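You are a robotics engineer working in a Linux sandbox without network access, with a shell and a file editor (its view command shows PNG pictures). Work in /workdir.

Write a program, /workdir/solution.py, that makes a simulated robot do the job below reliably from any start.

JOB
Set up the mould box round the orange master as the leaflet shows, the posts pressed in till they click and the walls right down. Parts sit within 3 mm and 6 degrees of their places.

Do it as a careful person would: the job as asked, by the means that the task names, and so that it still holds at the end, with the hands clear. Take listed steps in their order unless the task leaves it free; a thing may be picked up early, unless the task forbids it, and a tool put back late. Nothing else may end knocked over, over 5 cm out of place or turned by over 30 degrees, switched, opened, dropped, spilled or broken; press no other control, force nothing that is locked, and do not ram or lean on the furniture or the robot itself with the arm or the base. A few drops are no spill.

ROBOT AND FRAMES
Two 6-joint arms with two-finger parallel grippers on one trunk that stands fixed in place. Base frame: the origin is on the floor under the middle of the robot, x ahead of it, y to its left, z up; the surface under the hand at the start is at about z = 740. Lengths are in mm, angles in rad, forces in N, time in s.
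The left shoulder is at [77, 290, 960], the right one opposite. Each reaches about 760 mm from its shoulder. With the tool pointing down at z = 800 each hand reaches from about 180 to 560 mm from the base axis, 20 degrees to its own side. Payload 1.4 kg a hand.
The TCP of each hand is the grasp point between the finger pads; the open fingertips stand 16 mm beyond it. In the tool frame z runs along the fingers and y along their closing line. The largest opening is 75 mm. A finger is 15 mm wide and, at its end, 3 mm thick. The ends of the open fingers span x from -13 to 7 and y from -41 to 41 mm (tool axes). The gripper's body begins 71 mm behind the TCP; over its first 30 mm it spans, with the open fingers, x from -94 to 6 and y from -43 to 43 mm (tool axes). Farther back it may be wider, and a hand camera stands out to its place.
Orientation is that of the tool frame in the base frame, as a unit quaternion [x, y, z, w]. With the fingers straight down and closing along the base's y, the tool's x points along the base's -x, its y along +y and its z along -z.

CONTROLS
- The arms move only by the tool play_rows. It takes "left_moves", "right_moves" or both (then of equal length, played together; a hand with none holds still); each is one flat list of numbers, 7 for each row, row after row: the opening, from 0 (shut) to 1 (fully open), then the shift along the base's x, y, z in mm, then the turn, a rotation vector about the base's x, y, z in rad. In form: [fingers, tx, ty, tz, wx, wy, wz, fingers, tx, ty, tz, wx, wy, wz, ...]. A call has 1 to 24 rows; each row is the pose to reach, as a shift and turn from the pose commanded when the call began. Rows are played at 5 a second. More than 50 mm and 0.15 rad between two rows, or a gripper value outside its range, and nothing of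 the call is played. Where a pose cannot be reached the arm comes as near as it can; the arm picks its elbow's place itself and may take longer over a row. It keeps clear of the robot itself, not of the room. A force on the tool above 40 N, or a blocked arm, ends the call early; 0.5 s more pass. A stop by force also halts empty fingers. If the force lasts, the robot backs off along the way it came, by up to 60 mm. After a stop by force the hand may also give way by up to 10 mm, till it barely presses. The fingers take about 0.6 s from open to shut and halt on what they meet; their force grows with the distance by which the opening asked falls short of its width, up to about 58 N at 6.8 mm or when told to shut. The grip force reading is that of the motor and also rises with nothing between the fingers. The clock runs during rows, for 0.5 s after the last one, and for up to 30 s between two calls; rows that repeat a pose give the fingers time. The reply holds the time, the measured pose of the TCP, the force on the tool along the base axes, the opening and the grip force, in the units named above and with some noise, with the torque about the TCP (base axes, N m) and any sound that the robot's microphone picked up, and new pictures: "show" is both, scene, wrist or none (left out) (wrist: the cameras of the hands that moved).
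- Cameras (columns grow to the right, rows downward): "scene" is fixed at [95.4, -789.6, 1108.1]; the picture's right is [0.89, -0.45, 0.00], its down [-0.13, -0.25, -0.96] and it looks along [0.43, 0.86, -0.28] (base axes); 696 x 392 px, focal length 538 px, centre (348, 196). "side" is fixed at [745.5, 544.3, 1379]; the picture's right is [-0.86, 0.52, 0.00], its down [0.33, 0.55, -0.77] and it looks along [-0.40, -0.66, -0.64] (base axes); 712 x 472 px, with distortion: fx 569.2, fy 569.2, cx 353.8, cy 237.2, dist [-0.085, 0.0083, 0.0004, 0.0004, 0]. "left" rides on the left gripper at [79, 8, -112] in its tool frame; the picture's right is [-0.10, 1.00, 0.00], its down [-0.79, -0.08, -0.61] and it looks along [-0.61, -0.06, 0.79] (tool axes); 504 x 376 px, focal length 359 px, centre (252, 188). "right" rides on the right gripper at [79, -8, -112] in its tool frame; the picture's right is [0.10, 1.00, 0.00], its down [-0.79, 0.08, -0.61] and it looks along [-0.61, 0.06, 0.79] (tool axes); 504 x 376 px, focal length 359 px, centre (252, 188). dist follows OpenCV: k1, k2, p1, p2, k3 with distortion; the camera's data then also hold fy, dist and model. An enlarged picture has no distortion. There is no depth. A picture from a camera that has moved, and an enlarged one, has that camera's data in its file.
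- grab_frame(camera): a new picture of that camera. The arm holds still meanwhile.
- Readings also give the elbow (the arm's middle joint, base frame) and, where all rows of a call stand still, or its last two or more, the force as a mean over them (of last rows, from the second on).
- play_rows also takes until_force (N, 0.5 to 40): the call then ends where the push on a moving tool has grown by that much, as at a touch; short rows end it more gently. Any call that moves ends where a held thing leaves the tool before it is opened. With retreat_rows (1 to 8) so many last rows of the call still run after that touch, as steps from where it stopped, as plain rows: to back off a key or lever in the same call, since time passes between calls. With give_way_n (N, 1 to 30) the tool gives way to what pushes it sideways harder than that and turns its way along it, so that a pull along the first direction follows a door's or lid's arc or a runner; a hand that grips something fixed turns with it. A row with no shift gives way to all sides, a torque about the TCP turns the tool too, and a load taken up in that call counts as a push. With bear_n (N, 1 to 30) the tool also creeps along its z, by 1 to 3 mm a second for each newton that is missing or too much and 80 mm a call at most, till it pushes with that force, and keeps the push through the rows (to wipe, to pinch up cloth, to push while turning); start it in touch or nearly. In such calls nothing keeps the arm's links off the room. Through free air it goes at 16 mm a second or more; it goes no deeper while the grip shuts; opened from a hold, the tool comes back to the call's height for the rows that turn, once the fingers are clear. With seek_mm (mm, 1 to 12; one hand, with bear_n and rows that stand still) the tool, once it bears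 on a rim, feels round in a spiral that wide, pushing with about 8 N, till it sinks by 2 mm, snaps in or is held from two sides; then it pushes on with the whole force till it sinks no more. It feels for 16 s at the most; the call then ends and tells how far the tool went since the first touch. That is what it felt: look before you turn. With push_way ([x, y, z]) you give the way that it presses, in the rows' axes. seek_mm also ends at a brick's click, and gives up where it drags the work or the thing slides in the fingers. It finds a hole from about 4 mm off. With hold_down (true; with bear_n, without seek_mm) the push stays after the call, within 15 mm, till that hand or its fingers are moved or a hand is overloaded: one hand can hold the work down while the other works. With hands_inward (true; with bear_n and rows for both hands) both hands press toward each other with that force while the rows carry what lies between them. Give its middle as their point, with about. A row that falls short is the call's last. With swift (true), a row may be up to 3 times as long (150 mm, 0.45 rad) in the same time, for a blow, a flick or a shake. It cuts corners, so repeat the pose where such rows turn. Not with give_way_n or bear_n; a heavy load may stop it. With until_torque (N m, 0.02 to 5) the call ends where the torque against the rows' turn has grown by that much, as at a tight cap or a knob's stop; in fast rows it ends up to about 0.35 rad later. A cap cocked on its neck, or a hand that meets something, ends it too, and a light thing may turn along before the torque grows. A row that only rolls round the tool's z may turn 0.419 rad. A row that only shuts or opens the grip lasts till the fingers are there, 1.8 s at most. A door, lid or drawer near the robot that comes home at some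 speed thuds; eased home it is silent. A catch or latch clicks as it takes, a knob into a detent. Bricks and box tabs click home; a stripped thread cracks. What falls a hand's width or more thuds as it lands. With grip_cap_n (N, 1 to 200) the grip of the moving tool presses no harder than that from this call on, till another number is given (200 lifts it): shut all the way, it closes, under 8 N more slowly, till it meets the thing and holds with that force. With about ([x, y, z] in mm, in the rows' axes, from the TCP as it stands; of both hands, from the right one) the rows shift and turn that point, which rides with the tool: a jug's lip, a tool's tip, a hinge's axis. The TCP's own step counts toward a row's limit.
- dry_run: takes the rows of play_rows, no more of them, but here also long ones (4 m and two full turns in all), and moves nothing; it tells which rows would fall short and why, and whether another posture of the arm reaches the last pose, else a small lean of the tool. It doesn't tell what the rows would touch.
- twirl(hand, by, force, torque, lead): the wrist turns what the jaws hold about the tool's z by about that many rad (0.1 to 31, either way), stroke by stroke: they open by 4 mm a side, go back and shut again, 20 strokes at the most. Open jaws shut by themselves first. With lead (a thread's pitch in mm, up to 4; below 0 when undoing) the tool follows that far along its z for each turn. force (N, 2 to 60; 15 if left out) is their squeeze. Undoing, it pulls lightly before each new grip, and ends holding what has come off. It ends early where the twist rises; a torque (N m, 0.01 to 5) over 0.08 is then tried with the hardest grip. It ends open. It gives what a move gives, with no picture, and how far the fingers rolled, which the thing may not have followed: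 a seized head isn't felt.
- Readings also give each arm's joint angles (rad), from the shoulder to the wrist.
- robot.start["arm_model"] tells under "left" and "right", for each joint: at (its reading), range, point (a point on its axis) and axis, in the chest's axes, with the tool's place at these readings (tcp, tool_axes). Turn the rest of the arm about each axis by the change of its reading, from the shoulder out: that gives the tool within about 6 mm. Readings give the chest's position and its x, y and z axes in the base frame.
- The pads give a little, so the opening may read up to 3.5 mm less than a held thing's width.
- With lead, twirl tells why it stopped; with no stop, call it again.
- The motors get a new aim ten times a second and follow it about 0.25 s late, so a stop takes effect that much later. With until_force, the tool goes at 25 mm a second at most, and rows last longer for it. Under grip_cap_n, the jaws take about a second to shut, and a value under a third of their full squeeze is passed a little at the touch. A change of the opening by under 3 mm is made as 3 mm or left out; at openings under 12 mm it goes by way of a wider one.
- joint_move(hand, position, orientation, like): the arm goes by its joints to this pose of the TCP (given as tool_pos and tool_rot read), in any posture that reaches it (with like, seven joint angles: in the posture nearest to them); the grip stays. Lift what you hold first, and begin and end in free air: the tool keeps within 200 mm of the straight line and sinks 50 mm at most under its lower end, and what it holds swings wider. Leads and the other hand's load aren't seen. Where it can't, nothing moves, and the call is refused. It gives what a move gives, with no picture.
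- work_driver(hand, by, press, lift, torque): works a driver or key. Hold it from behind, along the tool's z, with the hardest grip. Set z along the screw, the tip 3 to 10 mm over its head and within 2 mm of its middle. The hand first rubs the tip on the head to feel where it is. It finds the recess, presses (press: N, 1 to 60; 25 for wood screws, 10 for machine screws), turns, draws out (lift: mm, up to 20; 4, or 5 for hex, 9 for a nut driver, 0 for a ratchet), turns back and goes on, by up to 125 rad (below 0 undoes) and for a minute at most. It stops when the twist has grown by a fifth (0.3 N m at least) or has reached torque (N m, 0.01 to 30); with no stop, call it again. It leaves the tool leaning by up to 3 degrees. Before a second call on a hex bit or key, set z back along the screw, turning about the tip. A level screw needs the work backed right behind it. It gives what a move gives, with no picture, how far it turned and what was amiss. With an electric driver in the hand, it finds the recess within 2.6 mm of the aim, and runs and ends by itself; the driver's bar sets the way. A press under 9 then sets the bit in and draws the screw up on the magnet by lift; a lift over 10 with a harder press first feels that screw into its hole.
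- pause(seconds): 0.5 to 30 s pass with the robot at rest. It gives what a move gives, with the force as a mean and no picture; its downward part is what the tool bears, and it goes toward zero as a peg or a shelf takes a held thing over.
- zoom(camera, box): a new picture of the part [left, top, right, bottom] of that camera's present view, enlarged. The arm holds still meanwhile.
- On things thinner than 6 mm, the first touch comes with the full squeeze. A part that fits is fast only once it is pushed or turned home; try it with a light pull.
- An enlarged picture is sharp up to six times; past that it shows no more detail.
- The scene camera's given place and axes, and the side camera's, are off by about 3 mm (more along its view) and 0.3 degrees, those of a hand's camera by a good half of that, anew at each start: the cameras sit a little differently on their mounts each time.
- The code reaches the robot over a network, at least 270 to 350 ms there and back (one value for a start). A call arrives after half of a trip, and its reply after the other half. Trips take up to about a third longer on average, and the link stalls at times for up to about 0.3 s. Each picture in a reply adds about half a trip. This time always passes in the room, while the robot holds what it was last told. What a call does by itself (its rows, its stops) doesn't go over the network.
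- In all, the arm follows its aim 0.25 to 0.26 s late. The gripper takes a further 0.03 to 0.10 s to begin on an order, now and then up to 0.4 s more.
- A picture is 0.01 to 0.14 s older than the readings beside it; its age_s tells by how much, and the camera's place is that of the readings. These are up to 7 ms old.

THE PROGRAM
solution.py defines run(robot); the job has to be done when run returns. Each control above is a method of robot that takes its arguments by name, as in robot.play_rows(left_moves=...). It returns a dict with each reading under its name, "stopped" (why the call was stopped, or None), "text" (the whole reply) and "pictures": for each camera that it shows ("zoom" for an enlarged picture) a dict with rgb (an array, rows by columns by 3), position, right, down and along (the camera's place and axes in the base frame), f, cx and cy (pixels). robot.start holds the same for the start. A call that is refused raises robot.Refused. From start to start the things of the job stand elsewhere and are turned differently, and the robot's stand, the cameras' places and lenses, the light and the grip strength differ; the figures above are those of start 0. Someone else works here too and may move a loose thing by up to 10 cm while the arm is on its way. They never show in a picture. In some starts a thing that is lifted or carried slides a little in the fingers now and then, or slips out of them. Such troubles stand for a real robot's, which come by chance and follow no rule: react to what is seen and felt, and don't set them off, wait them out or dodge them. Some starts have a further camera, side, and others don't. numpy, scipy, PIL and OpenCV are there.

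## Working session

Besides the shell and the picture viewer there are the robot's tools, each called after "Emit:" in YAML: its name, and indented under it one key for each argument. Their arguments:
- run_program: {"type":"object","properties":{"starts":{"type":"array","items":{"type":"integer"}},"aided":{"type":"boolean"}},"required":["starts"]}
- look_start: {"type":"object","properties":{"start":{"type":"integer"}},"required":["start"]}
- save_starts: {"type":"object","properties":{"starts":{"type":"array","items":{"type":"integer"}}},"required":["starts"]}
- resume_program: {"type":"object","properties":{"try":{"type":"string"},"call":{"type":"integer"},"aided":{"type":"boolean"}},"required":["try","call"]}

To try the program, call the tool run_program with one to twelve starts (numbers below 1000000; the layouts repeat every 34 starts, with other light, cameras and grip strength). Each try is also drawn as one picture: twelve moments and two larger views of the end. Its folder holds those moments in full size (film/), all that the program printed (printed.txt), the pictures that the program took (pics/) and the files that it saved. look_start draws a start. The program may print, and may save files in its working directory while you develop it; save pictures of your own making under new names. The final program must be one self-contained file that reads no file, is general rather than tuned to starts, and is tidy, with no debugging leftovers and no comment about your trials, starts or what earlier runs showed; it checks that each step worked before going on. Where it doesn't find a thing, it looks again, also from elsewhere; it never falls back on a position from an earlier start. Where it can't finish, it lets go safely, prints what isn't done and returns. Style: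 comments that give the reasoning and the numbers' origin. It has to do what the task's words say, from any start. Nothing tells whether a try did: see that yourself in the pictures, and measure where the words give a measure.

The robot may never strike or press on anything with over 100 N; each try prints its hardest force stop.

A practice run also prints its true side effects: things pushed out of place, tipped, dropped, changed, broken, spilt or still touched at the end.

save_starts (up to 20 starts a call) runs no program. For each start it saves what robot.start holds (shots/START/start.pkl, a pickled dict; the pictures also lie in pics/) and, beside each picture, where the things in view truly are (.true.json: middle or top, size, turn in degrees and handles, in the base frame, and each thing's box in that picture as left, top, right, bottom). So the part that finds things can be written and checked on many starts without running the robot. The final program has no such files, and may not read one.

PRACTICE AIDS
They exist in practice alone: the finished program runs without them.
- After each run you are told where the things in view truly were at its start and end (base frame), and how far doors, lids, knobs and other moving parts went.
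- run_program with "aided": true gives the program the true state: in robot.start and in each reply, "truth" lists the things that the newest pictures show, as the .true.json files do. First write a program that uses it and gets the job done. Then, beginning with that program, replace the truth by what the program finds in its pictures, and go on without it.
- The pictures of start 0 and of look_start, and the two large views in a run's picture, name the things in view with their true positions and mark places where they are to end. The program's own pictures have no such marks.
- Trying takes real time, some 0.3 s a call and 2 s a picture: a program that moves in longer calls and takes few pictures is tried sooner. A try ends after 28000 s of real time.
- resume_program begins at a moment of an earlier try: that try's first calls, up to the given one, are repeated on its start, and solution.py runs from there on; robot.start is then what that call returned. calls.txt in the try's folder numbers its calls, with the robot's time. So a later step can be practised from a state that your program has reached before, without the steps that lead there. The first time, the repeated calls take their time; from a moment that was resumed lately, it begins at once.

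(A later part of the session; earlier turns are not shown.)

```bash
cd /workdir; cat src/h_job.py
```

```text
# ---------------------------------------------------------------- the job

MOVES, MISHAPS = 100, 20    # the job takes 11 to 17 moves when nothing goes wrong


def between_pads(change):
    """Of a change of pose in the tool's axes, the part that flat pads allow: a slide along them and a turn in their plane."""
    pad = np.array([0, 0, 8.0])
    R = rot(rotvec(change[:3, :3]) * [0, 1, 0])
    return pose(R, apply(change, pad) * [1, 0, 1] - R @ pad)


class Job(Scene):

    def __init__(self, robot):
        super().__init__(robot)
        # A refused call, or a fit that breaks down on a poor picture, is a mishap like any other.
        self.mishaps = Trouble, robot.Refused, ValueError, cv2.error

    # ------------------------------------------------------------ measuring

    def slides(self, arm, seen, aside):
        """The likeliest poses of a held part that has slid along the pads and turned between them; a camera may be off by `aside`."""
        turned = [arm.tool @ between_pads(pose(rot([0, a * DEG, 0]))) @ arm.in_hand for a in range(-40, 41, 4)]
        shifts = lattice(16 + aside, aside / 2, 20 + aside) @ arm.tool[:3, :3].T
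        return [T for view, covers in seen for T in sweep(view, arm.held.kind.shape, turned, shifts, covers)]

    def see_held(self, arm, views, loose=True):
        """Measures how the part sits between the fingers; while it is hidden, the last measure stands."""
        kind, axes = arm.held.kind, arm.tool[:3, :3]
        seen = [(view, self.covers(view, arm.held)) for view in views]
        seen = [(view, covers) for view, covers in seen if shown(view, kind.shape, arm.part, covers) > 0.2]
        if seen:
            T, support = best_fit(seen, kind.shape, arm.part, [], (2, 1, 2, 1, 2, 1), 3, axes)
            # Seen edge-on alone, a flat part would seem to have slid anywhere.
            if loose and (len(seen) > 1 or kind not in (WHITE, BLUE, BRIDGE)) and (support < 0.55 or farthest(kind, arm.part, T) > 2.5):
                T, support = best_fit(seen, kind.shape, arm.part, self.slides(arm, seen, 0), (2, 1, 2, 1, 3, 1), 3, axes)
            self.robot.note("held", arm.side, kind.name, support, arm.in_hand, inv(arm.tool) @ T, arm.tool)  #DEV
            if support > 0.35:
                arm.in_hand = inv(arm.tool) @ T

    def measure(self, arm, thing, reach=4, loose=True):
        """Brings a part, held or just let go, and the plate up to date, as the working arm's readings have them.

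        A hand's camera judges distance badly, and sees a wall only edge-on; so the idle arm's camera watches from
        the side. Gives how well the pictures bear out the part (None if it is hidden).
        """
        views = [arm.picture()]
        if self.watcher:
            views.append(self.watcher.zoom(np.vstack([apply(self.plate.T, PLATE.corners), apply(arm.part if arm.held else thing.T, thing.kind.corners)])))
        plates = [self.see_plate(view, r, thing) for view, r in zip(views, (reach, 7))]
        if all(T is None for T in plates):
            raise Moved("the plate isn't where it was")
        if plates[0] is not None:
            self.set_plate(plates[0])
        if plates[-1] is None:
            views = views[:1]
        elif len(views) > 1:
            views[1].move(self.plate.T @ inv(plates[1]))
        if arm.held:
            self.see_held(arm, views, loose)
        # Last, all is fitted together: the plate, the part, and the place of the second camera.
        T, shape, sights = arm.part if arm.held else thing.T, self.assembly(thing), []
        for i, view in enumerate(views):
            covers = self.covers(view, thing)
            if shown(view, thing.kind.shape, T, covers) > 0.2:
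                sights.append((view, thing.kind.shape, T, covers, [1, 2][:i + 1]))
        showing = len(sights)
        sights += [(view, shape, self.plate.T, self.covers(view, self.plate, *[other for other in self.built() if other is not thing]), [0, 2][:i + 1])
                   for i, view in enumerate(views) if plates[i] is not None]
        spread = (1.5, 0.7, 1.5, 1, 1.5, 1) if arm.held else (1, 1, 3, 1, 1, 1)
        (plate, part, _), supports = fit_together(sights, [doubt(self.plate.middle, (3, 3, 2, 0.4, 0.4, 1)), doubt(apply(T, thing.kind.middle), spread, arm.tool[:3, :3]),
                                                           doubt(self.plate.middle, (3, 3, 3, 0.3, 0.3, 0.3))], 2.5 if arm.held else 4)
        self.set_plate(plate @ self.plate.T)
        if arm.held:
            arm.in_hand = inv(arm.tool) @ part @ T
        else:
            thing.T = part @ T
        self.robot.note("joint", thing.kind.name, supports, showing, T, part @ T, self.plate.T, [(v.side, v.pose) for v in views], _, [(t.kind.name, t.place) for t in self.built() if t is not thing])  #DEV
        return supports[:showing].max() if showing else None

    def offset(self, arm, place, q=None):
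        """How far the held part's tip and its axes are off a place on the plate (base axes; mm, rad)."""
        tip = pose(None, arm.held.kind.tip)
        return np.r_[gap(self.plate.T @ place @ tip, arm.true.forward(arm.q if q is None else q) @ arm.in_hand @ tip)]

    def tool_at(self, arm, place, height):
        return shifted(self.plate.T @ place, height * UP) @ inv(arm.in_hand)

    # ------------------------------------------------------------ taking a part

    def face(self, arm, tool, points, share):
        """Goes above a tool pose if that shows a share of the points; else to where the camera faces them."""
        above = arm.true.forward(arm.lifted(arm.solve(tool)[0], self.height() - 15))
        if arm.sees(above[None], points)[0] >= share:
            self.travel(arm, above)
        elif not self.turn_to(arm, points.mean(0), 240, 0, 15):
            raise Trouble("the %s arm's camera can't be brought there" % arm.side)

    def come_down(self, arm, goal):
        """Straight down onto a tool pose, by way of the travelling height if the hand isn't above it."""
        shift, turn = gap(arm.tool, goal)
        if np.hypot(*shift[:2]) > 15 or np.linalg.norm(turn) > 12 * DEG or not arm.aim_known:
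            self.travel(arm, goal)
        else:
            over = shifted(goal, -min(shift[2] / 2, 0) * UP)
            arm.follow(np.vstack([arm.line(arm.tool, over), arm.line(over, goal)]), 15)

    def land(self, arm, goal):
        """The last stretch to a tool pose, with the fingertips to 2 mm: half the play that they have in a tight spot."""
        def errors(q):
            shift, turn = gap(arm.true.forward(q) @ pose(None, [0, 0, 12]), goal @ pose(None, [0, 0, 12]))
            return np.r_[shift / 2.0, turn / (2.5 * DEG)]
        arm.straight(goal, 12)
        if np.abs(errors(arm.q)).max() > 6:
            raise Trouble("the %s hand has met something" % arm.side)
        arm.settle(errors, 4)

    def spy(self, arm, thing):
        """Brings a part up to date before the hand comes down on it; someone may have moved it."""
        if thing.place is not None:
            self.measure(arm, thing, 8)
            return
        if thing.astray:
            T, support = self.examine(arm, thing.kind, [thing.T], [thing])
            found = Thing(thing.kind, T) if support is None or support > 0.35 else None
        else:
            found = [Thing(thing.kind, T) for _, T in self.sighted(arm, arm.picture(), thing.kind, thing.middle, 22, [thing])]
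            found = found[0] if found else self.confirm(arm, thing.kind, thing.T, [thing])
        if found is None:
            raise Moved("the %s isn't where it was" % thing.kind.name)
        thing.T = like_turn(thing.kind, found.T, thing.T)

    def close_on(self, move, sure=False):
        """From a little way off: looks once more, unless `sure` also whether the part is there, and grips it."""
        arm, thing, kind = move.arm, move.thing, move.thing.kind
        T, support = self.examine(arm, kind, [thing.T], [thing])
        self.robot.note("near", "%.2f" % (support or 0), gap(thing.T, T)[0])  #DEV
        if support is not None and (support < 0.35 and not sure or farthest(kind, thing.T, T) > 14):
            raise Trouble("the %s isn't under the hand" % kind.name)
        tool = like_turn(kind, T if thing.astray else levelled(kind, T), thing.T) @ move.grip
        self.land(arm, tool)
        self.robot.note("landed", gap(arm.tool, tool))  #DEV
        if kind in (WHITE, BLUE) and move.width > 40 and not self.partner(arm).held:
            arm.sink([0, 0, 16], 6)         # a flat wall's edges are but 5 mm high: the fingertips go down till they touch
        arm.grip(0.0)
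        self.robot.note("gripped", arm.width, gap(arm.tool, tool))  #DEV
        # The pads give, so the opening reads up to 3.5 mm less than the part's width.
        if not max(move.width - 4, 2) < arm.width < move.width + 2:
            raise Trouble("the %s wasn't gripped" % kind.name)
        arm.in_hand = between_pads(inv(arm.tool) @ tool) @ inv(move.settled)
        arm.held, arm.snapped, thing.place, thing.failures = thing, False, None, 0

    def grasp(self, move):
        arm, thing = move.arm, move.thing
        arm.opening = 75.0
        self.face(arm, move.tool, apply(thing.T, thing.kind.corners), 0.9)
        self.spy(arm, thing)
        shift, turn = gap(move.tool, thing.T @ move.grip)
        self.robot.note("take", arm.side, thing.kind.name, move.tool @ inv(move.grip), thing.T, move.grip, move.opening)  #DEV
        if np.linalg.norm(shift) > 12 or np.linalg.norm(turn) > 10 * DEG:
            raise Trouble("the %s lies otherwise than it did" % thing.kind.name)
        # The fingers come down along the faces that they are to grip.
        across = thing.T[:3, :3] @ move.across
        arm.opening = move.opening
        self.come_down(arm, shifted(thing.T @ move.grip, 30 * unit(UP - across * across[2])))
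        self.close_on(move)

    def pass_on(self, giver, tool, move):
        """Holds the part out at a tool pose, and has the other hand take it."""
        taker, thing, kind = move.arm, giver.held, giver.held.kind
        self.robot.note("pass", giver.side, thing.kind.name, move.cost, tool, move.tool, move.settled)  #DEV
        self.travel(giver, tool)
        thing.T, thing.astray, support = giver.part, True, 0
        # In such postures the arms disagree by up to 10 mm, so the taker first sees for itself where the part is.
        self.post_watcher(giver, kind.shape, thing.T, giver.tool[None], thing.middle)
        if self.watcher:
            view = taker.picture()
            seen = [(view, self.covers(view, thing))]
            T, support = best_fit(seen, kind.shape, thing.T, self.slides(giver, seen, 8), (3, 2, 3, 2, 3, 2), 6, giver.tool[:3, :3])
            self.robot.note("offered", kind.name, support, thing.T, T, view.pose)  #DEV
            self.park(taker)
            thing.T = like_turn(kind, T, thing.T) if support > 0.4 else thing.T
        if farthest(kind, giver.part, thing.T) > 14:
            giver.in_hand = between_pads(inv(giver.tool) @ thing.T @ inv(giver.in_hand)) @ giver.in_hand
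            raise Trouble("the %s has slid in the fingers" % kind.name)
        taker.opening, self.parked = move.opening, None
        try:
            taker.travel(backed(thing.T @ move.grip), self.height())
            self.close_on(move, support > 0.4)
            giver.held = None
        finally:
            idle = giver if taker.held else taker
            self.working = self.partner(idle)
            idle.grip(min(max(idle.opening, idle.width + 12), 75))
            idle.straight(backed(idle.tool), 12)
            self.park(idle)

    # ------------------------------------------------------------ setting it down

    def turn_costs(self, arm, goal, on_plate):
        """For each like turn of a goal for the held part: how awkward it is, and the opening to let go with."""
        kind = arm.held.kind
        rise, sight = (kind.entry + HOVER, landmarks(self.plate)) if on_plate else (LIFT, None)
        # The plan kept 0.03 rad off the limits; a millimetre of difference in the grip shouldn't undo it.
        return tool_costs(arm, goal @ kind.turns @ inv(arm.in_hand), round(arm.width), self.others(arm.held), rise, sight, -0.03)

    def best_turn(self, arm, goal, on_plate, begun=None):
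        """The like turn of a goal for the held part that suits the arm best, and the opening to let go with."""
        kind, (costs, openings) = arm.held.kind, self.turn_costs(arm, goal, on_plate)
        if np.isinf(costs.min()):
            raise Trouble("the %s can't be set there as it is held" % kind.name)
        # A turn that has been begun with is kept as long as it can be.
        costs -= [100 * np.array_equal(turn, begun) for turn in kind.turns]
        return kind.turns[costs.argmin()], openings[costs.argmin()]

    def lower(self, arm, place, height, force):
        """Straight toward a height above the place, and on till the part bears down with this force."""
        arm.follow(arm.line(arm.tool, self.tool_at(arm, place, height)), 6, arm.leaning(apply(arm.part, arm.held.kind.tip), force))
        self.robot.note("press", force, self.offset(arm, place), "")  #DEV

    def line_up(self, arm, place):
        """Hovers where sinking by the shoulder alone will take the part's tip into its lead-in."""
        kind = arm.held.kind
        # A third of what the lead-ins take in, or less.
        limits = np.array([0.8, 0.8, 4, 1.5 * DEG, 1.5 * DEG, (20 if kind.round else 1.5 if kind is POST else 0.8) * DEG])

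        def errors(q):
            height = self.offset(arm, place, q)[2] - kind.entry
            at_entry = self.offset(arm, place, arm.sunk(q, apply(arm.in_hand, kind.tip), height))
            at_entry[2] = height - HOVER
            return at_entry / limits

        for attempt in range(5):
            if attempt == 0 or np.abs(errors(arm.q)).max() > 6:
                q = arm.solve(self.tool_at(arm, place, kind.entry))[0][0]
                self.come_down(arm, arm.true.forward(arm.sunk(q, apply(arm.in_hand, kind.tip), -HOVER)))
            else:
                arm.settle(errors, 5)
            self.watch(arm, place)
            self.measure(arm, arm.held)
            self.robot.note("hover", errors(arm.q))  #DEV
            if np.abs(errors(arm.q)).max() < 1.4:
                break

    def watch(self, arm, place):
        if not self.watcher:
            kind = arm.held.kind
            T, tools = shifted(self.plate.T @ place, kind.entry * UP), np.array([self.tool_at(arm, place, height) for height in (kind.entry, 0)])
            self.post_watcher(arm, kind.shape, T, tools, (apply(T, kind.middle) + self.plate.middle) / 2)

    def enter(self, arm, place, aside):
        """Tries to bring the held part a little way into its place, aiming `aside` of it; tells whether it went in."""
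        kind, aim = arm.held.kind, place @ pose(None, [*aside, 0])
        wall = kind in (WHITE, BLUE)
        if wall:
            # A wall has but 0.5 mm of play lengthwise. So the corner nearer the shoulder goes 7 mm ahead, in the middle
            # of its 5 mm deep slot, and is then drawn to the slot's back, which brings the other corner over its own.
            end = kind.corners[:, 0].max() * np.sign((self.plate.T @ place)[:3, 0] @ (arm.true.origin - self.plate.middle))
            aim, drawn = (aim @ pose(rot([0, 3.5 / end, 0]), [x * np.sign(end), 0, 3.5]) for x in (-1.8, 2.5))
        self.line_up(arm, aim)
        arm.sink(apply(arm.in_hand, kind.tip), self.offset(arm, aim)[2] - kind.entry + (5 if wall else 7))
        self.robot.note("sunk0", self.offset(arm, aim))  #DEV
        if wall:
            self.lower(arm, drawn, kind.entry - 12, 0)
        self.lower(arm, place, max(kind.entry - (18 if wall else 10), 0), 2)
        self.measure(arm, arm.held)
        self.robot.note("sunk", self.offset(arm, place))  #DEV
        return self.offset(arm, place)[2] < kind.inside and np.linalg.norm(self.offset(arm, place)[3:5]) < 5 * DEG

    def seat(self, arm, place):
        """Takes an entered part right down; tells whether it is there."""
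        if arm.held.kind is POST:
            # A post clicks at 12 to 20 N. If the robot ends the push first, it may still have clicked.
            with suppress(Stopped):
                for force in (12, 16, 20, 24, 28):
                    if not arm.snapped:
                        self.lower(arm, place, 0, force)
            return arm.snapped
        for force in (3, 6, 9):
            # Step by step, so that a part that sticks isn't leant on.
            for height in np.arange(self.offset(arm, place)[2] - 20, 0, -20):
                self.lower(arm, place, height, 0)
                if self.offset(arm, place)[2] > height + 10:
                    return False
            self.lower(arm, place, 0, force)
            self.measure(arm, arm.held, loose=False)
            self.robot.note("pressed", self.offset(arm, place), arm.snapped)  #DEV
            if self.offset(arm, place)[2] < 1.5:
                return True
        return False

    def release(self, arm, opening):
        arm.relax()
        thing = arm.let_go()
        arm.grip(opening)
        arm.clear_of(apply(thing.T, thing.kind.corners)[:, 2].max() + 8)

    def lay_down(self, arm, goal):
        thing = arm.held
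        turn, opening = self.best_turn(arm, goal, False)
        self.travel(arm, shifted(goal @ turn @ inv(arm.in_hand), 25 * UP))
        self.see_held(arm, [arm.picture()])
        self.land(arm, shifted(goal @ turn @ inv(arm.in_hand), 6 * UP))
        arm.sink(apply(arm.in_hand, thing.kind.middle), 10)
        self.release(arm, opening)
        thing.T, thing.astray = levelled(thing.kind, thing.T), False

    def leave(self, arm, place, opening):
        """Lets go of a part that is built in, and looks whether it stays in its place and is right down."""
        thing, clicked = arm.held, arm.snapped and arm.held.kind is POST
        thing.place, thing.astray, thing.home = shifted(place, max(self.offset(arm, place)[2], 0) * UP * (not clicked)), False, clicked
        self.release(arm, opening)
        arm.grip(75.0)
        thing.T = self.plate.T @ thing.place
        if not clicked:
            support = self.measure(arm, thing)
            self.robot.note("placed", thing.kind.name, support or 0, gap(self.plate.T @ place, like_turn(thing.kind, thing.T, self.plate.T @ place)))  #DEV
            if support is not None and support < 0.3 or not self.lodge(thing):
                thing.place, thing.astray = None, True
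                raise Moved("the %s didn't stay in its place" % thing.kind.name)

    def build_in(self, arm, place):
        """Carries the held part to a place on the plate and builds it in."""
        kind = arm.held.kind
        turn, opening = self.best_turn(arm, self.plate.T @ place, True)
        self.travel(arm, arm.true.forward(arm.lifted(arm.solve(self.tool_at(arm, place @ turn, kind.entry + HOVER + 10))[0], self.height() - 10)))
        self.watch(arm, place @ turn)
        self.measure(arm, arm.held, 8)
        # Where the pictures mislead, they do so alike each time: later tries aim a little aside.
        for aside in ((0, 0), (0, 0), (1.7, 0), (-1.7, 0), (0, 1.7), (0, -1.7)):
            turn, opening = self.best_turn(arm, self.plate.T @ place, True, turn)
            # A post that is held aslant would turn in the fingers before it clicks: it is left loose, to be taken anew.
            if self.enter(arm, place @ turn, aside) and (kind is POST and abs(arm.in_hand[2, 2]) < 0.78 or self.seat(arm, place @ turn)):
                return self.leave(arm, place @ turn, opening)
            arm.rise(kind.entry + HOVER - self.offset(arm, place @ turn)[2], 8)
        arm.shunned.append(self.tool_at(arm, place @ turn, 0))
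        arm.held.failures += 1
        raise Trouble("the %s didn't go in" % kind.name)

    # ------------------------------------------------------------ the steps

    def todo(self):
        """The kind of part that the leaflet's next step takes; None when all are done."""
        return next((kind for kind in COUNTS if len(self.free_places(kind))), None)

    def plan(self, kind):
        """The next move for a part of this kind. One that sits loosely in its place, or has fallen, may be in the others' way."""
        if self.missing(kind):
            raise Moved("a %s is missing" % kind.name)
        parts = [thing for thing in self.things if thing.kind is kind and not thing.home]
        for thing in parts:
            if thing.place is None:
                thing.T = rested(thing, [slab for slab in self.things if slab.kind not in COUNTS])
        first = [thing for thing in parts if thing.place is not None] or [thing for thing in parts if thing.astray]
        for some in [first, parts] if 0 < len(first) < len(parts) else [parts]:
            move = next_move(self.arms, self.things, some, self.plate, self.free_places(kind), self.bare)
            if move:
                return move
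        raise Moved("no way was found to move a %s" % kind.name)

    def make(self, move):
        """Takes a part and brings it to its place, or a stage nearer."""
        arm, thing, old_place = move.arm, move.thing, move.thing.place
        self.robot.note("move", thing.kind.name, move.arm.side, move.cost, move.settled, move.place)  #DEV
        try:
            self.grasp(move)
        except Trouble as trouble:
            arm.shunned.append(move.tool)
            thing.failures += 1
            if thing.failures > 1:
                thing.place, thing.astray = None, True
                raise Moved(str(trouble))
            raise
        if old_place is not None and move.place is not None and np.allclose(old_place[:2, 3], move.place[:2, 3]):
            self.measure(arm, thing, loose=False)
            place = inv(self.plate.T) @ like_turn(thing.kind, self.plate.T @ move.place, arm.part)
            if self.seat(arm, place):
                return self.leave(arm, place, move.opening)
        arm.rise(LIFT + thing.kind.entry * (old_place is not None), 8)
        if move.place is not None:
            self.build_in(arm, move.place)
        elif move.goal is not None:
            self.lay_down(arm, move.goal)

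    def carry_on(self, arm):
        """Plans anew for a part that is still in the hand: to a free place, down onto the table, or into the other hand."""
        thing, kind, places = arm.held, arm.held.kind, self.free_places(arm.held.kind)
        arm.clear_of(self.height())
        self.see_held(arm, [arm.picture()])
        costs = [self.turn_costs(arm, self.plate.T @ place, True)[0].min() for place in places]
        if min(costs) < AWKWARD and thing.failures < 2:
            return self.build_in(arm, places[np.argmin(costs)])
        if kind not in (WHITE, BLUE):
            for poses, onward in stopovers(self.arms, self.others(thing), kind, self.plate, places, self.bare):
                totals = onward + [self.turn_costs(arm, T, False)[0].min() for T in poses]
                if np.isfinite(totals.min()):
                    thing.failures = 0
                    return self.lay_down(arm, poses[totals.argmin()])
        offer = meeting(arm, self.partner(arm), self.things, self.plate, places)
        if offer and (thing.failures > 1 or offer[1].cost < min(costs) + 2):
            return self.pass_on(arm, *offer)
        self.build_in(arm, places[np.argmin(costs)])

    def recover(self, trouble):
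        """Gets the hands clear after something went wrong, and looks again at what may have changed."""
        for arm in (self.working, self.partner(self.working)):
            if not arm.held and arm.lowest(arm.tool[None])[0] < self.height():
                arm.grip(min(max(arm.opening, arm.width + 8), 75))
            arm.clear_of(self.height())
        if isinstance(trouble, Moved):
            self.find_plate()
            if not self.find_strays():
                self.find_all()

    def check(self):
        """Looks at the finished box from all round; a part that fits clearly better elsewhere, or nowhere, is sought anew."""
        views = self.look_round([self.working, self.partner(self.working)], self.plate.middle + 30 * UP)
        for thing in self.built():
            seen = [(view, self.covers(view, thing)) for view in views]
            seen = [(view, covers) for view, covers in seen if shown(view, thing.kind.shape, thing.T, covers) > 0.2]
            if seen and thing.kind is not POST:
                _, there = fit(seen, thing.kind.shape, thing.T, (0.7, 0.7, 0.7, 0.5, 0.5, 0.5), 1.5)
                T, best = fit(seen, thing.kind.shape, thing.T, (2, 2, 3, 1, 1, 1), 5)
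                self.robot.note("check", thing.kind.name, len(seen), there, best, gap(thing.T, T))  #DEV
                if max(there, best) < 0.25 or best > there + 0.15 and np.linalg.norm(gap(thing.T, T)[0]) > 3:
                    thing.place, thing.home, thing.astray = None, False, True
        if self.todo():
            raise Moved("a %s is out of its place" % self.todo().name)

    def work(self):
        """Does the leaflet's steps; after a mishap it looks again and plans anew."""
        self.calibrate()
        self.find_all()
        trouble, mishaps = None, 0
        for _ in range(MOVES):
            try:
                if trouble:
                    self.recover(trouble)
                    trouble = None
                if self.working.held:
                    self.carry_on(self.working)
                elif self.todo():
                    self.make(self.plan(self.todo()))
                else:
                    return self.check()
            except self.mishaps as error:
                print("TROUBLE", type(error).__name__, str(error)[:70], len(self.robot.log))  #DEV
                if not isinstance(error, Trouble): traceback.print_exc(limit=-3, file=sys.stdout)  #DEV
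                self.robot.note("trouble", str(error))  #DEV
                trouble, mishaps = trouble if isinstance(trouble, Moved) else error, mishaps + 1
                if mishaps > MISHAPS:
                    raise

    def put_away(self, arm):
        """Sets what the hand holds down on a bare spot of the table, turned as it is."""
        lowest = min(apply(arm.part, arm.held.kind.corners)[:, 2].min(), apply(arm.tool, hand_points(75)[0])[:, 2].min())
        for spot in free_spots(self.others(arm.held), 50, self.bare):
            goal = shifted(arm.tool, [*(spot - apply(arm.part, arm.held.kind.middle))[:2], TABLE + 3 - lowest])
            if arm.solve(goal)[1][0] > 0.03:
                self.travel(arm, goal)
                break
        self.release(arm, 75.0)

    def withdraw(self):
        """Takes both hands clear of everything, empty."""
        with suppress(*self.mishaps):
            self.recover(None)
        for arm in self.arms:
            with suppress(*self.mishaps):
                if arm.held:
                    self.put_away(arm)
        for arm in (self.working, self.partner(self.working)):
            with suppress(*self.mishaps):
                self.park(arm)


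def run(robot):
    job = Job(robot)
    try:
        job.work()
    except job.mishaps as trouble:
        print("Stopped: %s." % trouble)
    job.withdraw()
    done = [thing.kind for thing in job.built() if thing.home]
    left = ["%d x %s" % (count - done.count(kind), kind.name) for kind, count in COUNTS.items() if done.count(kind) < count]
    print("Not built in: %s." % ", ".join(left) if left else "The mould box is set up.")
```

```bash
cd /workdir; cat src/g_scene.py
```

```text
# ---------------------------------------------------------------- knowing where things are

COUNTS = {kind: len(places) for kind, places in STEPS}
# Places to look at, each a hand's picture apart: a first round, and a second one between them.
FIRST_LOOKS = [(x, y) for y, xs in ((130, (330, 490, 650)), (350, (650, 490, 330)), (-50, (330, 490, 650)), (-250, (650, 490, 330))) for x in xs]
SECOND_LOOKS = [(x, y) for y in (460, 240, 40, -150, -350) for x in (260, 410, 570, 720)]
FLOOR = np.array([(x, y, TABLE) for x in range(150, 720, 6) for y in range(-380, 550, 6)])


def like_turn(kind, T, near):
    """Of the poses that look the same as T, the one nearest to another."""
    if kind.round:
        return nudged(pose(near[:3, :3], T[:3, 3]), np.zeros(3), turn_between(near[:3, 2], T[:3, 2]))
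    return max(T @ kind.turns, key=lambda U: (U[:3, :3] * near[:3, :3]).sum())


def farthest(kind, A, B):
    """How far (mm) the corner that moves most goes from one pose to the other."""
    return np.linalg.norm(apply(A, kind.corners) - apply(like_turn(kind, B, A), kind.corners), axis=1).max()


def levelled(kind, T):
    """The pose with its tilt taken out, if it is near one of the kind's ways to rest."""
    ups = [rest[2, :3] @ turn[:3, :3] for rest in kind.rests for turn in kind.turns]
    up = T[:3, :3] @ max(ups, key=lambda up: up @ T[2, :3])
    if up[2] < np.cos(8 * DEG):
        return T
    return nudged(T @ pose(None, kind.middle), np.zeros(3), np.cross(up, UP)) @ pose(None, -kind.middle)


def rested(thing, slabs):
    """Pictures put things up to 4 mm too low: the pose raised till it is free of the table and the slabs, if so little does it."""
    for up in np.arange(0, 6, 0.5):
        points = apply(thing.T, thing.kind.shape.points) + up * UP
        if points[:, 2].min() > TABLE - 0.3 and all(slab.kind.bulk.distance(apply(inv(slab.T), points)).min() > 1 for slab in slabs):
            return shifted(thing.T, up * UP)
    return thing.T


class Scene:
    """The arms' cameras, and what they have shown of the things on the table."""

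    def __init__(self, robot):
        self.robot = robot
        self.arms = [Arm(robot, "left"), Arm(robot, "right")]
        self.things, self.plate, self.wood = [], None, np.zeros(len(FLOOR), bool)
        self.working, self.parked, self.watcher = self.arms[0], None, None

    def partner(self, arm):
        return self.arms[arm is self.arms[0]]

    def others(self, *some):
        return [thing for thing in self.things if thing not in some]

    def built(self):
        return [thing for thing in self.things if thing.place is not None]

    def height(self):
        """A height at which the hand clears everything; a post in its holder is the tallest loose thing."""
        resting = self.others(*[arm.held for arm in self.arms])
        return max([TABLE + 76] + [apply(thing.T, thing.kind.corners)[:, 2].max() for thing in resting]) + 28

    def park(self, arm):
        if self.parked is not arm:
            arm.travel(arm.true.forward(arm.berth), self.height())
        self.parked, self.watcher = arm, None

    def travel(self, arm, goal):
        self.park(self.partner(arm))
        self.working = arm
        arm.travel(goal, self.height())

    def post_watcher(self, arm, shape, T, tools, target):
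        """Aims the idle arm's camera at the target, from where it sees a shape at T from another side than the working arm's.

        It keeps 50 mm clear of the working arm, as that stands and at the given tool poses.
        """
        other, middle = self.partner(arm), apply(T, shape.points.mean(0))
        slants = (30, 43, 56, 70) if target[2] > self.height() else (30, 43, 56)
        poses = np.array([other.aimed(target, azimuth * DEG, slant, distance)
                          for azimuth in range(-135, 136, 15) for slant in slants for distance in (330, 390, 450, 510)])
        q, margin = other.solve(poses)
        postures = np.vstack([arm.q, arm.solve(tools)[0]])
        covers = [(hand_shape(round(arm.width)), tools[0], 3.0), *[(thing.kind.shape, thing.T, 0.0) for thing in self.built()]]
        merits = np.zeros(len(poses))
        for i in np.flatnonzero((margin > 0.05) & (other.lowest(poses) > self.height())):
            other.lens.pose = poses[i] @ other.mount
            ray = middle - other.lens.pose[:3, 3]
            merits[i] = shown(other.lens, shape, T, covers) * (0.3 + abs(unit(ray) @ tools[0, :3, 1])) / np.linalg.norm(ray)
        for i in np.argsort(-merits)[:np.count_nonzero(merits)]:
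            if spacing(arm, postures, other, np.linspace(other.q, q[i], 4)[1:]) > 50:
                self.parked, self.watcher = None, other
                # A stop may leave it a little short, which only moves the picture.
                with suppress(Stopped):
                    other.travel(poses[i], self.height())
                return

    def turn_to(self, arm, target, *how):
        """Brings the arm's camera to bear on a point; tells whether the arm can do so."""
        goal = arm.facing(self.height() - 20, np.asarray(target, float), *how)
        if goal is not None:
            if not arm.held:
                arm.opening = 75.0
            with suppress(Stopped):
                self.travel(arm, goal)
                return True
        return False

    def nearer_arm(self, point):
        return min(self.arms, key=lambda arm: np.linalg.norm(arm.true.origin[:2] - point[:2]) - 120 * (arm is self.working))

    def covers(self, view, *but):
        """What may hide something in this view, the other hand included; the margins allow for the doubt about its place."""
        hands = [(hand_shape(round(arm.width + 1)), arm.tool, 3.0) for arm in self.arms if np.linalg.norm((arm.tool @ arm.mount - view.pose)[:3, 3]) > 50]
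        held = [(arm.held.kind.shape, arm.part, 2.0) for arm in self.arms if arm.held and arm.held not in but]
        return hands + held + [(thing.kind.shape, thing.T, 1.0) for thing in self.others(*but, *[arm.held for arm in self.arms])
                               if view.inside(view.project(thing.middle), -view.f / 3)]

    def set_plate(self, T):
        self.plate.T = T
        for thing in self.built():
            thing.T = T @ thing.place

    # ------------------------------------------------------------ the arms' own errors

    def spot_plate(self, view, centre, radius):
        """The plate's pose in a wide picture whose camera may be some degrees off, or None."""
        fits = [fit([(view, [])], PLATE.shape, T, (20, 20, 12, 3, 3, 4), reach)
                for score, T in search(view, PLATE, centre, radius, 5.0, 3) if score > 0.3 for reach in (16, 8)]
        T, support = max(fits, key=lambda found: found[1], default=(None, 0))
        self.robot.note("spot", support, T)  #DEV
        return T if support > 0.45 else None

    def calibrate(self):
        """Sees the plate from seven postures of each arm and finds the joints' errors that make them agree."""
        for arm in self.arms:
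            if not arm.find_mount(arm.view(self.robot.start["pictures"][arm.side])):
                arm.grip(75.0)
                arm.find_mount(arm.picture())
        for _ in range(3):
            sightings, T = [], None
            for x, y in sorted(FIRST_LOOKS + SECOND_LOOKS + [(450, 0)], key=lambda at: np.hypot(at[0] - 450, at[1]))[:12]:
                arm = self.nearer_arm(np.array([x, y + 1]))
                if T is None and self.turn_to(arm, [x, y, TABLE], 400, 0, 15):
                    T = self.spot_plate(arm.picture(), np.array([x, y]), 220)
            if T is None:
                continue
            for arm in self.arms:
                for how in ((290, 0, 25, 0), (250, 35, 35, 15), (250, -35, 35, -15), (260, 0, 52, 0),
                            (250, 0, 15, 60), (250, 0, 15, -60), (330, 0, 35, 0)):
                    if self.turn_to(arm, [*T[:2, 3], TABLE + PLATE_TOP], *how):
                        view = arm.picture()
                        seen = self.spot_plate(view, T[:2, 3], 140)
                        if seen is not None:
                            sightings.append((arm, view.q, inv(view.pose) @ seen))
                            self.agree(sightings)
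                            T = arm.true.forward(view.q) @ arm.mount @ sightings[-1][2]
            if all(sum(arm is s[0] for s in sightings) >= 4 for arm in self.arms):
                T, misses = self.agree(sightings)
                print("cal", len(sightings), misses.max().round(1), [(a.true.offsets / DEG).round(1) for a in self.arms])  #DEV
                # The joints' play leaves about 1 mm; far more means that the plate was moved meanwhile.
                if np.sort(misses)[-2] < 4:
                    self.plate = Thing(PLATE, T)
                    self.things.append(self.plate)
                    return
        raise Trouble("the base plate wasn't found")

    def agree(self, sightings):
        """Sets the joints' offsets; gives the plate's pose and how far (mm) each sighting misses it."""
        def seen():
            return [arm.true.forward(q) @ arm.mount @ T for arm, q, T in sightings]

        def plate(x):
            return pose(rot_z(x[14] * DEG), [x[12], x[13], TABLE])

        def misses(x):
            for arm, offsets in zip(self.arms, x[:12].reshape(2, 6)):
                arm.true.set_offsets(offsets * DEG)
            # A turn counts as it would at 300 mm; the plate looks the same turned by half a turn.
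            gaps = [np.r_[gap(plate(x), T @ PLATE.turns[int(T[:3, 0] @ plate(x)[:3, 0] < 0)])] for T in seen()]
            return np.r_[(gaps * np.array([1, 1, 1, 300, 300, 300])).ravel(), x[:12] / np.tile([0.8, 0.6, 0.7, 2, 2, 2.5], 2)]

        last = seen()[-1]
        first = np.r_[np.zeros(12), last[:2, 3], np.arctan2(last[1, 0], last[0, 0]) / DEG]
        x = least_squares(misses, first, loss="soft_l1", max_nfev=40).x
        return plate(x), np.sqrt((misses(x)[:-12].reshape(-1, 6) ** 2).mean(1))

    # ------------------------------------------------------------ the plate

    def assembly(self, *but):
        shape = Shape()
        for thing in [self.plate, *self.built()]:
            if thing not in but:
                shape.join(thing.kind.shape, inv(self.plate.T) @ thing.T)
        return shape

    def see_plate(self, view, reach, *but):
        """The pose of the plate, with what is built on it, as this view has it; None if it isn't about where it was."""
        shape, last = self.assembly(*but), self.plate.T
        covers = self.covers(view, self.plate, *[thing for thing in self.built() if thing not in but])
        spread = (reach, reach, 3, 0.7, 0.7, 1.5)
        T, support = best_fit([(view, covers)], shape, last, [], spread, reach)
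        if support < 0.5:
            turned = [last @ pose(rot_z(a * DEG)) for a in (-2, 0, 2)]
            T, support = best_fit([(view, covers)], shape, last, sweep(view, shape, turned, lattice(reach + 4, reach + 4, 4), covers), spread, reach)
        self.robot.note("plate", view.side, support, self.plate.T, T, view.tool, [(t.kind.name, t.place) for t in self.built() if t not in but])  #DEV
        return T if support > 0.38 else None

    def find_plate(self):
        """Faces the plate with an empty hand; someone may have moved it by up to 10 cm."""
        for arm, turn in product([self.watcher or self.working, self.partner(self.watcher or self.working)], (0, 35, -35)):
            if not arm.held and self.turn_to(arm, self.plate.middle, 300, turn, 20):
                view = arm.picture()
                T = self.see_plate(view, 8)
                if T is None:
                    T = self.spot_plate(view, self.plate.middle, 150)
                if T is not None:
                    return self.set_plate(like_turn(PLATE, pose(rot_z(np.arctan2(T[1, 0], T[0, 0])), [*T[:2, 3], TABLE]), self.plate.T))
        raise Trouble("the base plate isn't seen")

    # ------------------------------------------------------------ the parts

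    def examine(self, arm, kind, starts, but=()):
        """Fits a thing that lies about at one of these poses in an enlarged picture.

        Gives its pose, and how well the edges bear it out (None if it is hidden).
        """
        view = arm.zoom(apply(starts[0], kind.corners))
        covers, spread = self.covers(view, *but), (5, 5, 2, 1.5, 1.5, 4)
        if shown(view, kind.shape, starts[0], covers) < 0.2:
            return starts[0], None
        fits = [fit([(view, covers)], kind.shape, start, spread, reach) for start in starts for reach in (5, 2.5)]
        if 0.15 < max(support for _, support in fits) < 0.65:
            fits += [fit([(view, covers)], kind.shape, shifted(start, step * way), spread, 3)
                     for start in starts[:2] for way in view.pose[:3, :2].T for step in (-4.5, 4.5)]
        self.robot.note("examine", arm.side, kind.name, starts[0], fits, view.tool)  #DEV
        return max(fits, key=lambda found: found[1])

    def taken(self, kind, T, but=()):
        """Whether a known thing is where this one is supposed to be; holders do hold things."""
        middle = apply(T, kind.middle)
        return kind in COUNTS and any(np.linalg.norm(thing.middle - middle) < 18 if thing.kind is kind else
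                                      thing.kind.shape.distance(apply(inv(thing.T), middle[None]))[0] < 0 for thing in self.others(*but))

    def missing(self, kind):
        return max(COUNTS[kind] - sum(thing.kind is kind for thing in self.things), 0)

    def free_places(self, kind):
        done = [thing.place for thing in self.built() if thing.kind is kind and thing.home]
        return np.array([place for place in dict(STEPS)[kind] if not any(np.allclose(place[:2, 3], T[:2, 3]) for T in done)])

    def sighted(self, arm, view, kind, centre, radius, but=()):
        """What the arm's present view shows of a kind, besides the known things, as (merit, pose), best first."""
        found = []
        for score, T in search(view, kind, centre, radius, 2.8):
            reach = min(np.linalg.norm(apply(T, kind.middle) - other.true.origin) for other in self.arms)
            if score > 0.4 and reach < 760 and not self.taken(kind, T, but) and len(found) <= COUNTS.get(kind, 0):
                T, support = self.examine(arm, kind, [T, *end_for_end(kind, T)[::2]] if T[2, 2] < 0.5 else [T], but)
                self.robot.note("cand", arm.side, kind.name, score, support or 0, T)  #DEV
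                if support and support > 0.4:
                    found.append((score * support, levelled(kind, T)))
        return sorted(found, key=lambda entry: -entry[0])

    def confirm(self, arm, kind, T, but=()):
        """Looks from another side, where a picture or a shadow no longer fits. Gives the thing, or None."""
        middle = apply(T, kind.middle)
        for turn in (40, -40, 0):
            if self.turn_to(arm, middle, 240, turn, 25):
                for merit, again in self.sighted(arm, arm.picture(), kind, middle, 16, but)[:1]:
                    self.robot.note("confirm", kind.name, merit, np.linalg.norm(apply(again, kind.middle) - middle), again)  #DEV
                    if merit > 0.28 and np.linalg.norm(apply(again, kind.middle) - middle) < 10:
                        return Thing(kind, again, merit)
                if turn < 0:
                    break
        return None

    def survey(self, looks, kinds, holders):
        """Looks at places for parts of these kinds; notes what looks like holders, and where bare wood shows."""
        for x, y, turn in looks:
            arm = self.arms[0] if y > 20 else self.arms[1]
            if self.turn_to(arm, [x, y, TABLE], 340, turn, 5):
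                view, centre = arm.picture(), np.array([x, y])
                pixels = view.project(FLOOR)
                self.wood |= view.inside(pixels) & (sample(view.clear(), pixels) > 0.5) & (np.abs(sample(view.tints(), pixels)) < [0.08, 0.15, 0.6]).all(1)
                for kind in holders:
                    for score, T in search(view, kind, centre, 300, 4.0, 3):
                        T, support = fit([(view, [])], kind.shape, T, (5, 5, 1, 0.7, 0.7, 5), 5)
                        holders[kind].append((score * support, T))
                found = [(*entry, kind) for kind in kinds for entry in self.sighted(arm, view, kind, centre, 260)]
                for merit, T, kind in sorted(found, key=lambda entry: -entry[0]):
                    # A picture in the leaflet may pass for a part, until a better one turns up.
                    weakest = min((thing for thing in self.things if thing.kind is kind), key=lambda thing: thing.merit, default=None)
                    if (self.missing(kind) or merit > weakest.merit - 0.1) and not self.taken(kind, T):
                        thing = self.confirm(arm, kind, T)
                        if thing and not self.taken(kind, thing.T) and (self.missing(kind) or thing.merit > weakest.merit):
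                            self.things = [*self.others(None if self.missing(kind) else weakest), thing]

    def bare(self, spot, radius):
        """Whether nothing unknown lies round a spot of the table."""
        return self.wood[np.hypot(*(FLOOR - spot)[:, :2].T) < radius].mean() > 0.92

    def find_holder(self, kind, candidates):
        """Wood on wood is easily mistaken, so the likeliest places of a holder are looked at from close by."""
        strangers = np.array([[*thing.middle[:2], TABLE + 10] for thing in self.things if thing.kind is not (POST if kind is POST_HOLDER else FUNNEL)])
        candidates = [(merit, T) for merit, T in candidates if kind.bulk.distance(apply(inv(T), strangers)).min() > 0]
        likeliest = [candidates[i][1] for i in apart(np.array([T[:2, 3] for _, T in candidates]), np.array([merit for merit, _ in candidates]), 4)]
        for T in likeliest:
            if self.turn_to(self.nearer_arm(T[:3, 3]), T[:3, 3], 260, 30, 10):
                for merit, found in self.sighted(self.working, self.working.picture(), kind, T[:3, 3], 16)[:1]:
                    self.robot.note("confirm", kind.name, merit, 0, found)  #DEV
                    if merit > 0.3:
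                        return [Thing(kind, found)]
        return [Thing(kind, T) for T in likeliest[:1]]

    def find_all(self):
        """Finds the loose parts anew, and the holders, which only have to be kept clear of."""
        before, holders = self.things, {POST_HOLDER: [], FUNNEL_HOLDER: []}
        self.things = [self.plate, *[thing for thing in before if thing.place is not None or thing.astray or thing is self.working.held]]
        self.wood[:] = False
        self.survey([(x, y, 0) for x, y in FIRST_LOOKS], [kind for kind in COUNTS if self.missing(kind)], holders)
        for x, y in SECOND_LOOKS:
            if any(map(self.missing, COUNTS)):
                self.survey([(x, y, 20)], [kind for kind in COUNTS if self.missing(kind)], holders)
        # The four walls stand in a row in their holder.
        rack = [thing for thing in before if thing.kind is WALL_HOLDER]
        walls = [thing for thing in self.others(*self.built()) if thing.kind in (WHITE, BLUE) and not thing.astray]
        if len(walls) == 4 and not rack:
            yaw = np.angle(sum((wall.T[0, 0] + 1j * wall.T[1, 0]) ** 2 for wall in walls)) / 2
            rack = [Thing(WALL_HOLDER, pose(rot_z(yaw), [*np.mean([wall.middle for wall in walls], 0)[:2], TABLE]))]
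        self.things += rack
        for kind, candidates in holders.items():
            self.things += self.find_holder(kind, candidates)
        for kind in [kind for kind in COUNTS for _ in range(self.missing(kind))]:
            last = next((thing.middle for thing in before if thing.kind is kind and not self.taken(kind, thing.T)), self.plate.middle)[:2]
            self.seek(kind, sorted([tuple(last), *FIRST_LOOKS, *SECOND_LOOKS], key=lambda at: np.linalg.norm(at - last)))
        for thing, arm in product(self.things, self.arms):
            self.wood |= thing.kind.bulk.distance(apply(inv(thing.T), FLOOR + 10 * UP)) < 12
            arm.far = max(arm.far, apply(thing.T, thing.kind.corners)[:, 0].max())
        self.robot.note("things", [(t.kind.name, t.T) for t in self.things])  #DEV

    # ------------------------------------------------------------ parts that have fallen

    def look_round(self, arms, target):
        """Pictures of a place from three sides for each arm; where it is on the plate, that puts the cameras' places right."""
        views = []
        for arm, (turn, slant) in product(arms, ((40, 35), (0, 10), (-40, 35))):
            if self.turn_to(arm, target, 240, turn, slant):
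                views.append(arm.picture())
                T = self.see_plate(views[-1], 8) if np.hypot(*(target - self.plate.middle)[:2]) < 90 else None
                if T is not None:
                    views[-1].move(self.plate.T @ inv(T))
        return views

    def lodge(self, thing, clicked=False):
        """Counts a part as built in if it sits in a free place, and as home if it is right down. Tells whether it sits."""
        for place in self.free_places(thing.kind):
            place = inv(self.plate.T) @ like_turn(thing.kind, self.plate.T @ place, thing.T)
            shift, turn = gap(self.plate.T @ place, thing.T)
            if np.hypot(*shift[:2]) < 3 and shift[2] < thing.kind.inside and np.linalg.norm(turn) < 6 * DEG:
                thing.home, thing.astray = clicked if thing.kind is POST else shift[2] < 2, False
                thing.place = place if thing.home else shifted(place, max(shift[2], 0) * UP)
                thing.T = self.plate.T @ thing.place
                return True
        return False

    def seek(self, kind, looks):
        """Looks at places in turn for a part that may lie anyhow, and adds it to the things. Tells whether it was found."""
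        def screened(view):
            view.covers += [(thing.kind.shape, thing.T, 1.0) for thing in self.things if thing.kind is kind and thing is not self.working.held]
            return view

        tried = []
        for at in np.array(looks):
            arm = self.nearer_arm(at)
            if self.turn_to(arm, [*at, TABLE], 320, 0, 5):
                for score, T in search(screened(arm.picture()), kind, at, 200, 4.0, 4, kind.falls()):
                    middle = apply(T, kind.middle)
                    self.robot.note("fallen?", kind.name, score, middle)  #DEV
                    if score > 0.42 and len(tried) < 8 and all(np.hypot(*(middle - other)[:2]) > 30 for other in tried):
                        tried.append(middle)
                        T, merit = locate([(screened(view), self.covers(view)) for view in self.look_round([arm], middle)], kind, middle)
                        self.robot.note("fallen", kind.name, merit, T)  #DEV
                        if merit > 0.38 and not self.taken(kind, T):
                            # A white wall is the same upside down.
                            self.things.append(Thing(kind, end_for_end(kind, T)[0] if kind is WHITE and T[2, 2] < 0 else T))
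                            self.things[-1].astray = not self.lodge(self.things[-1])
                            return True
        return False

    def find_strays(self):
        """Seeks the parts that may have fallen, round where they were last. Tells whether there were some, and all were found."""
        strays = [thing for thing in self.things if thing.astray and thing is not self.working.held]
        self.things = self.others(*strays)
        return bool(strays) and all([self.seek(thing.kind, thing.middle[:2] + [(0, 0), (70, 50), (-70, 50), (0, -90)]) for thing in strays])
```

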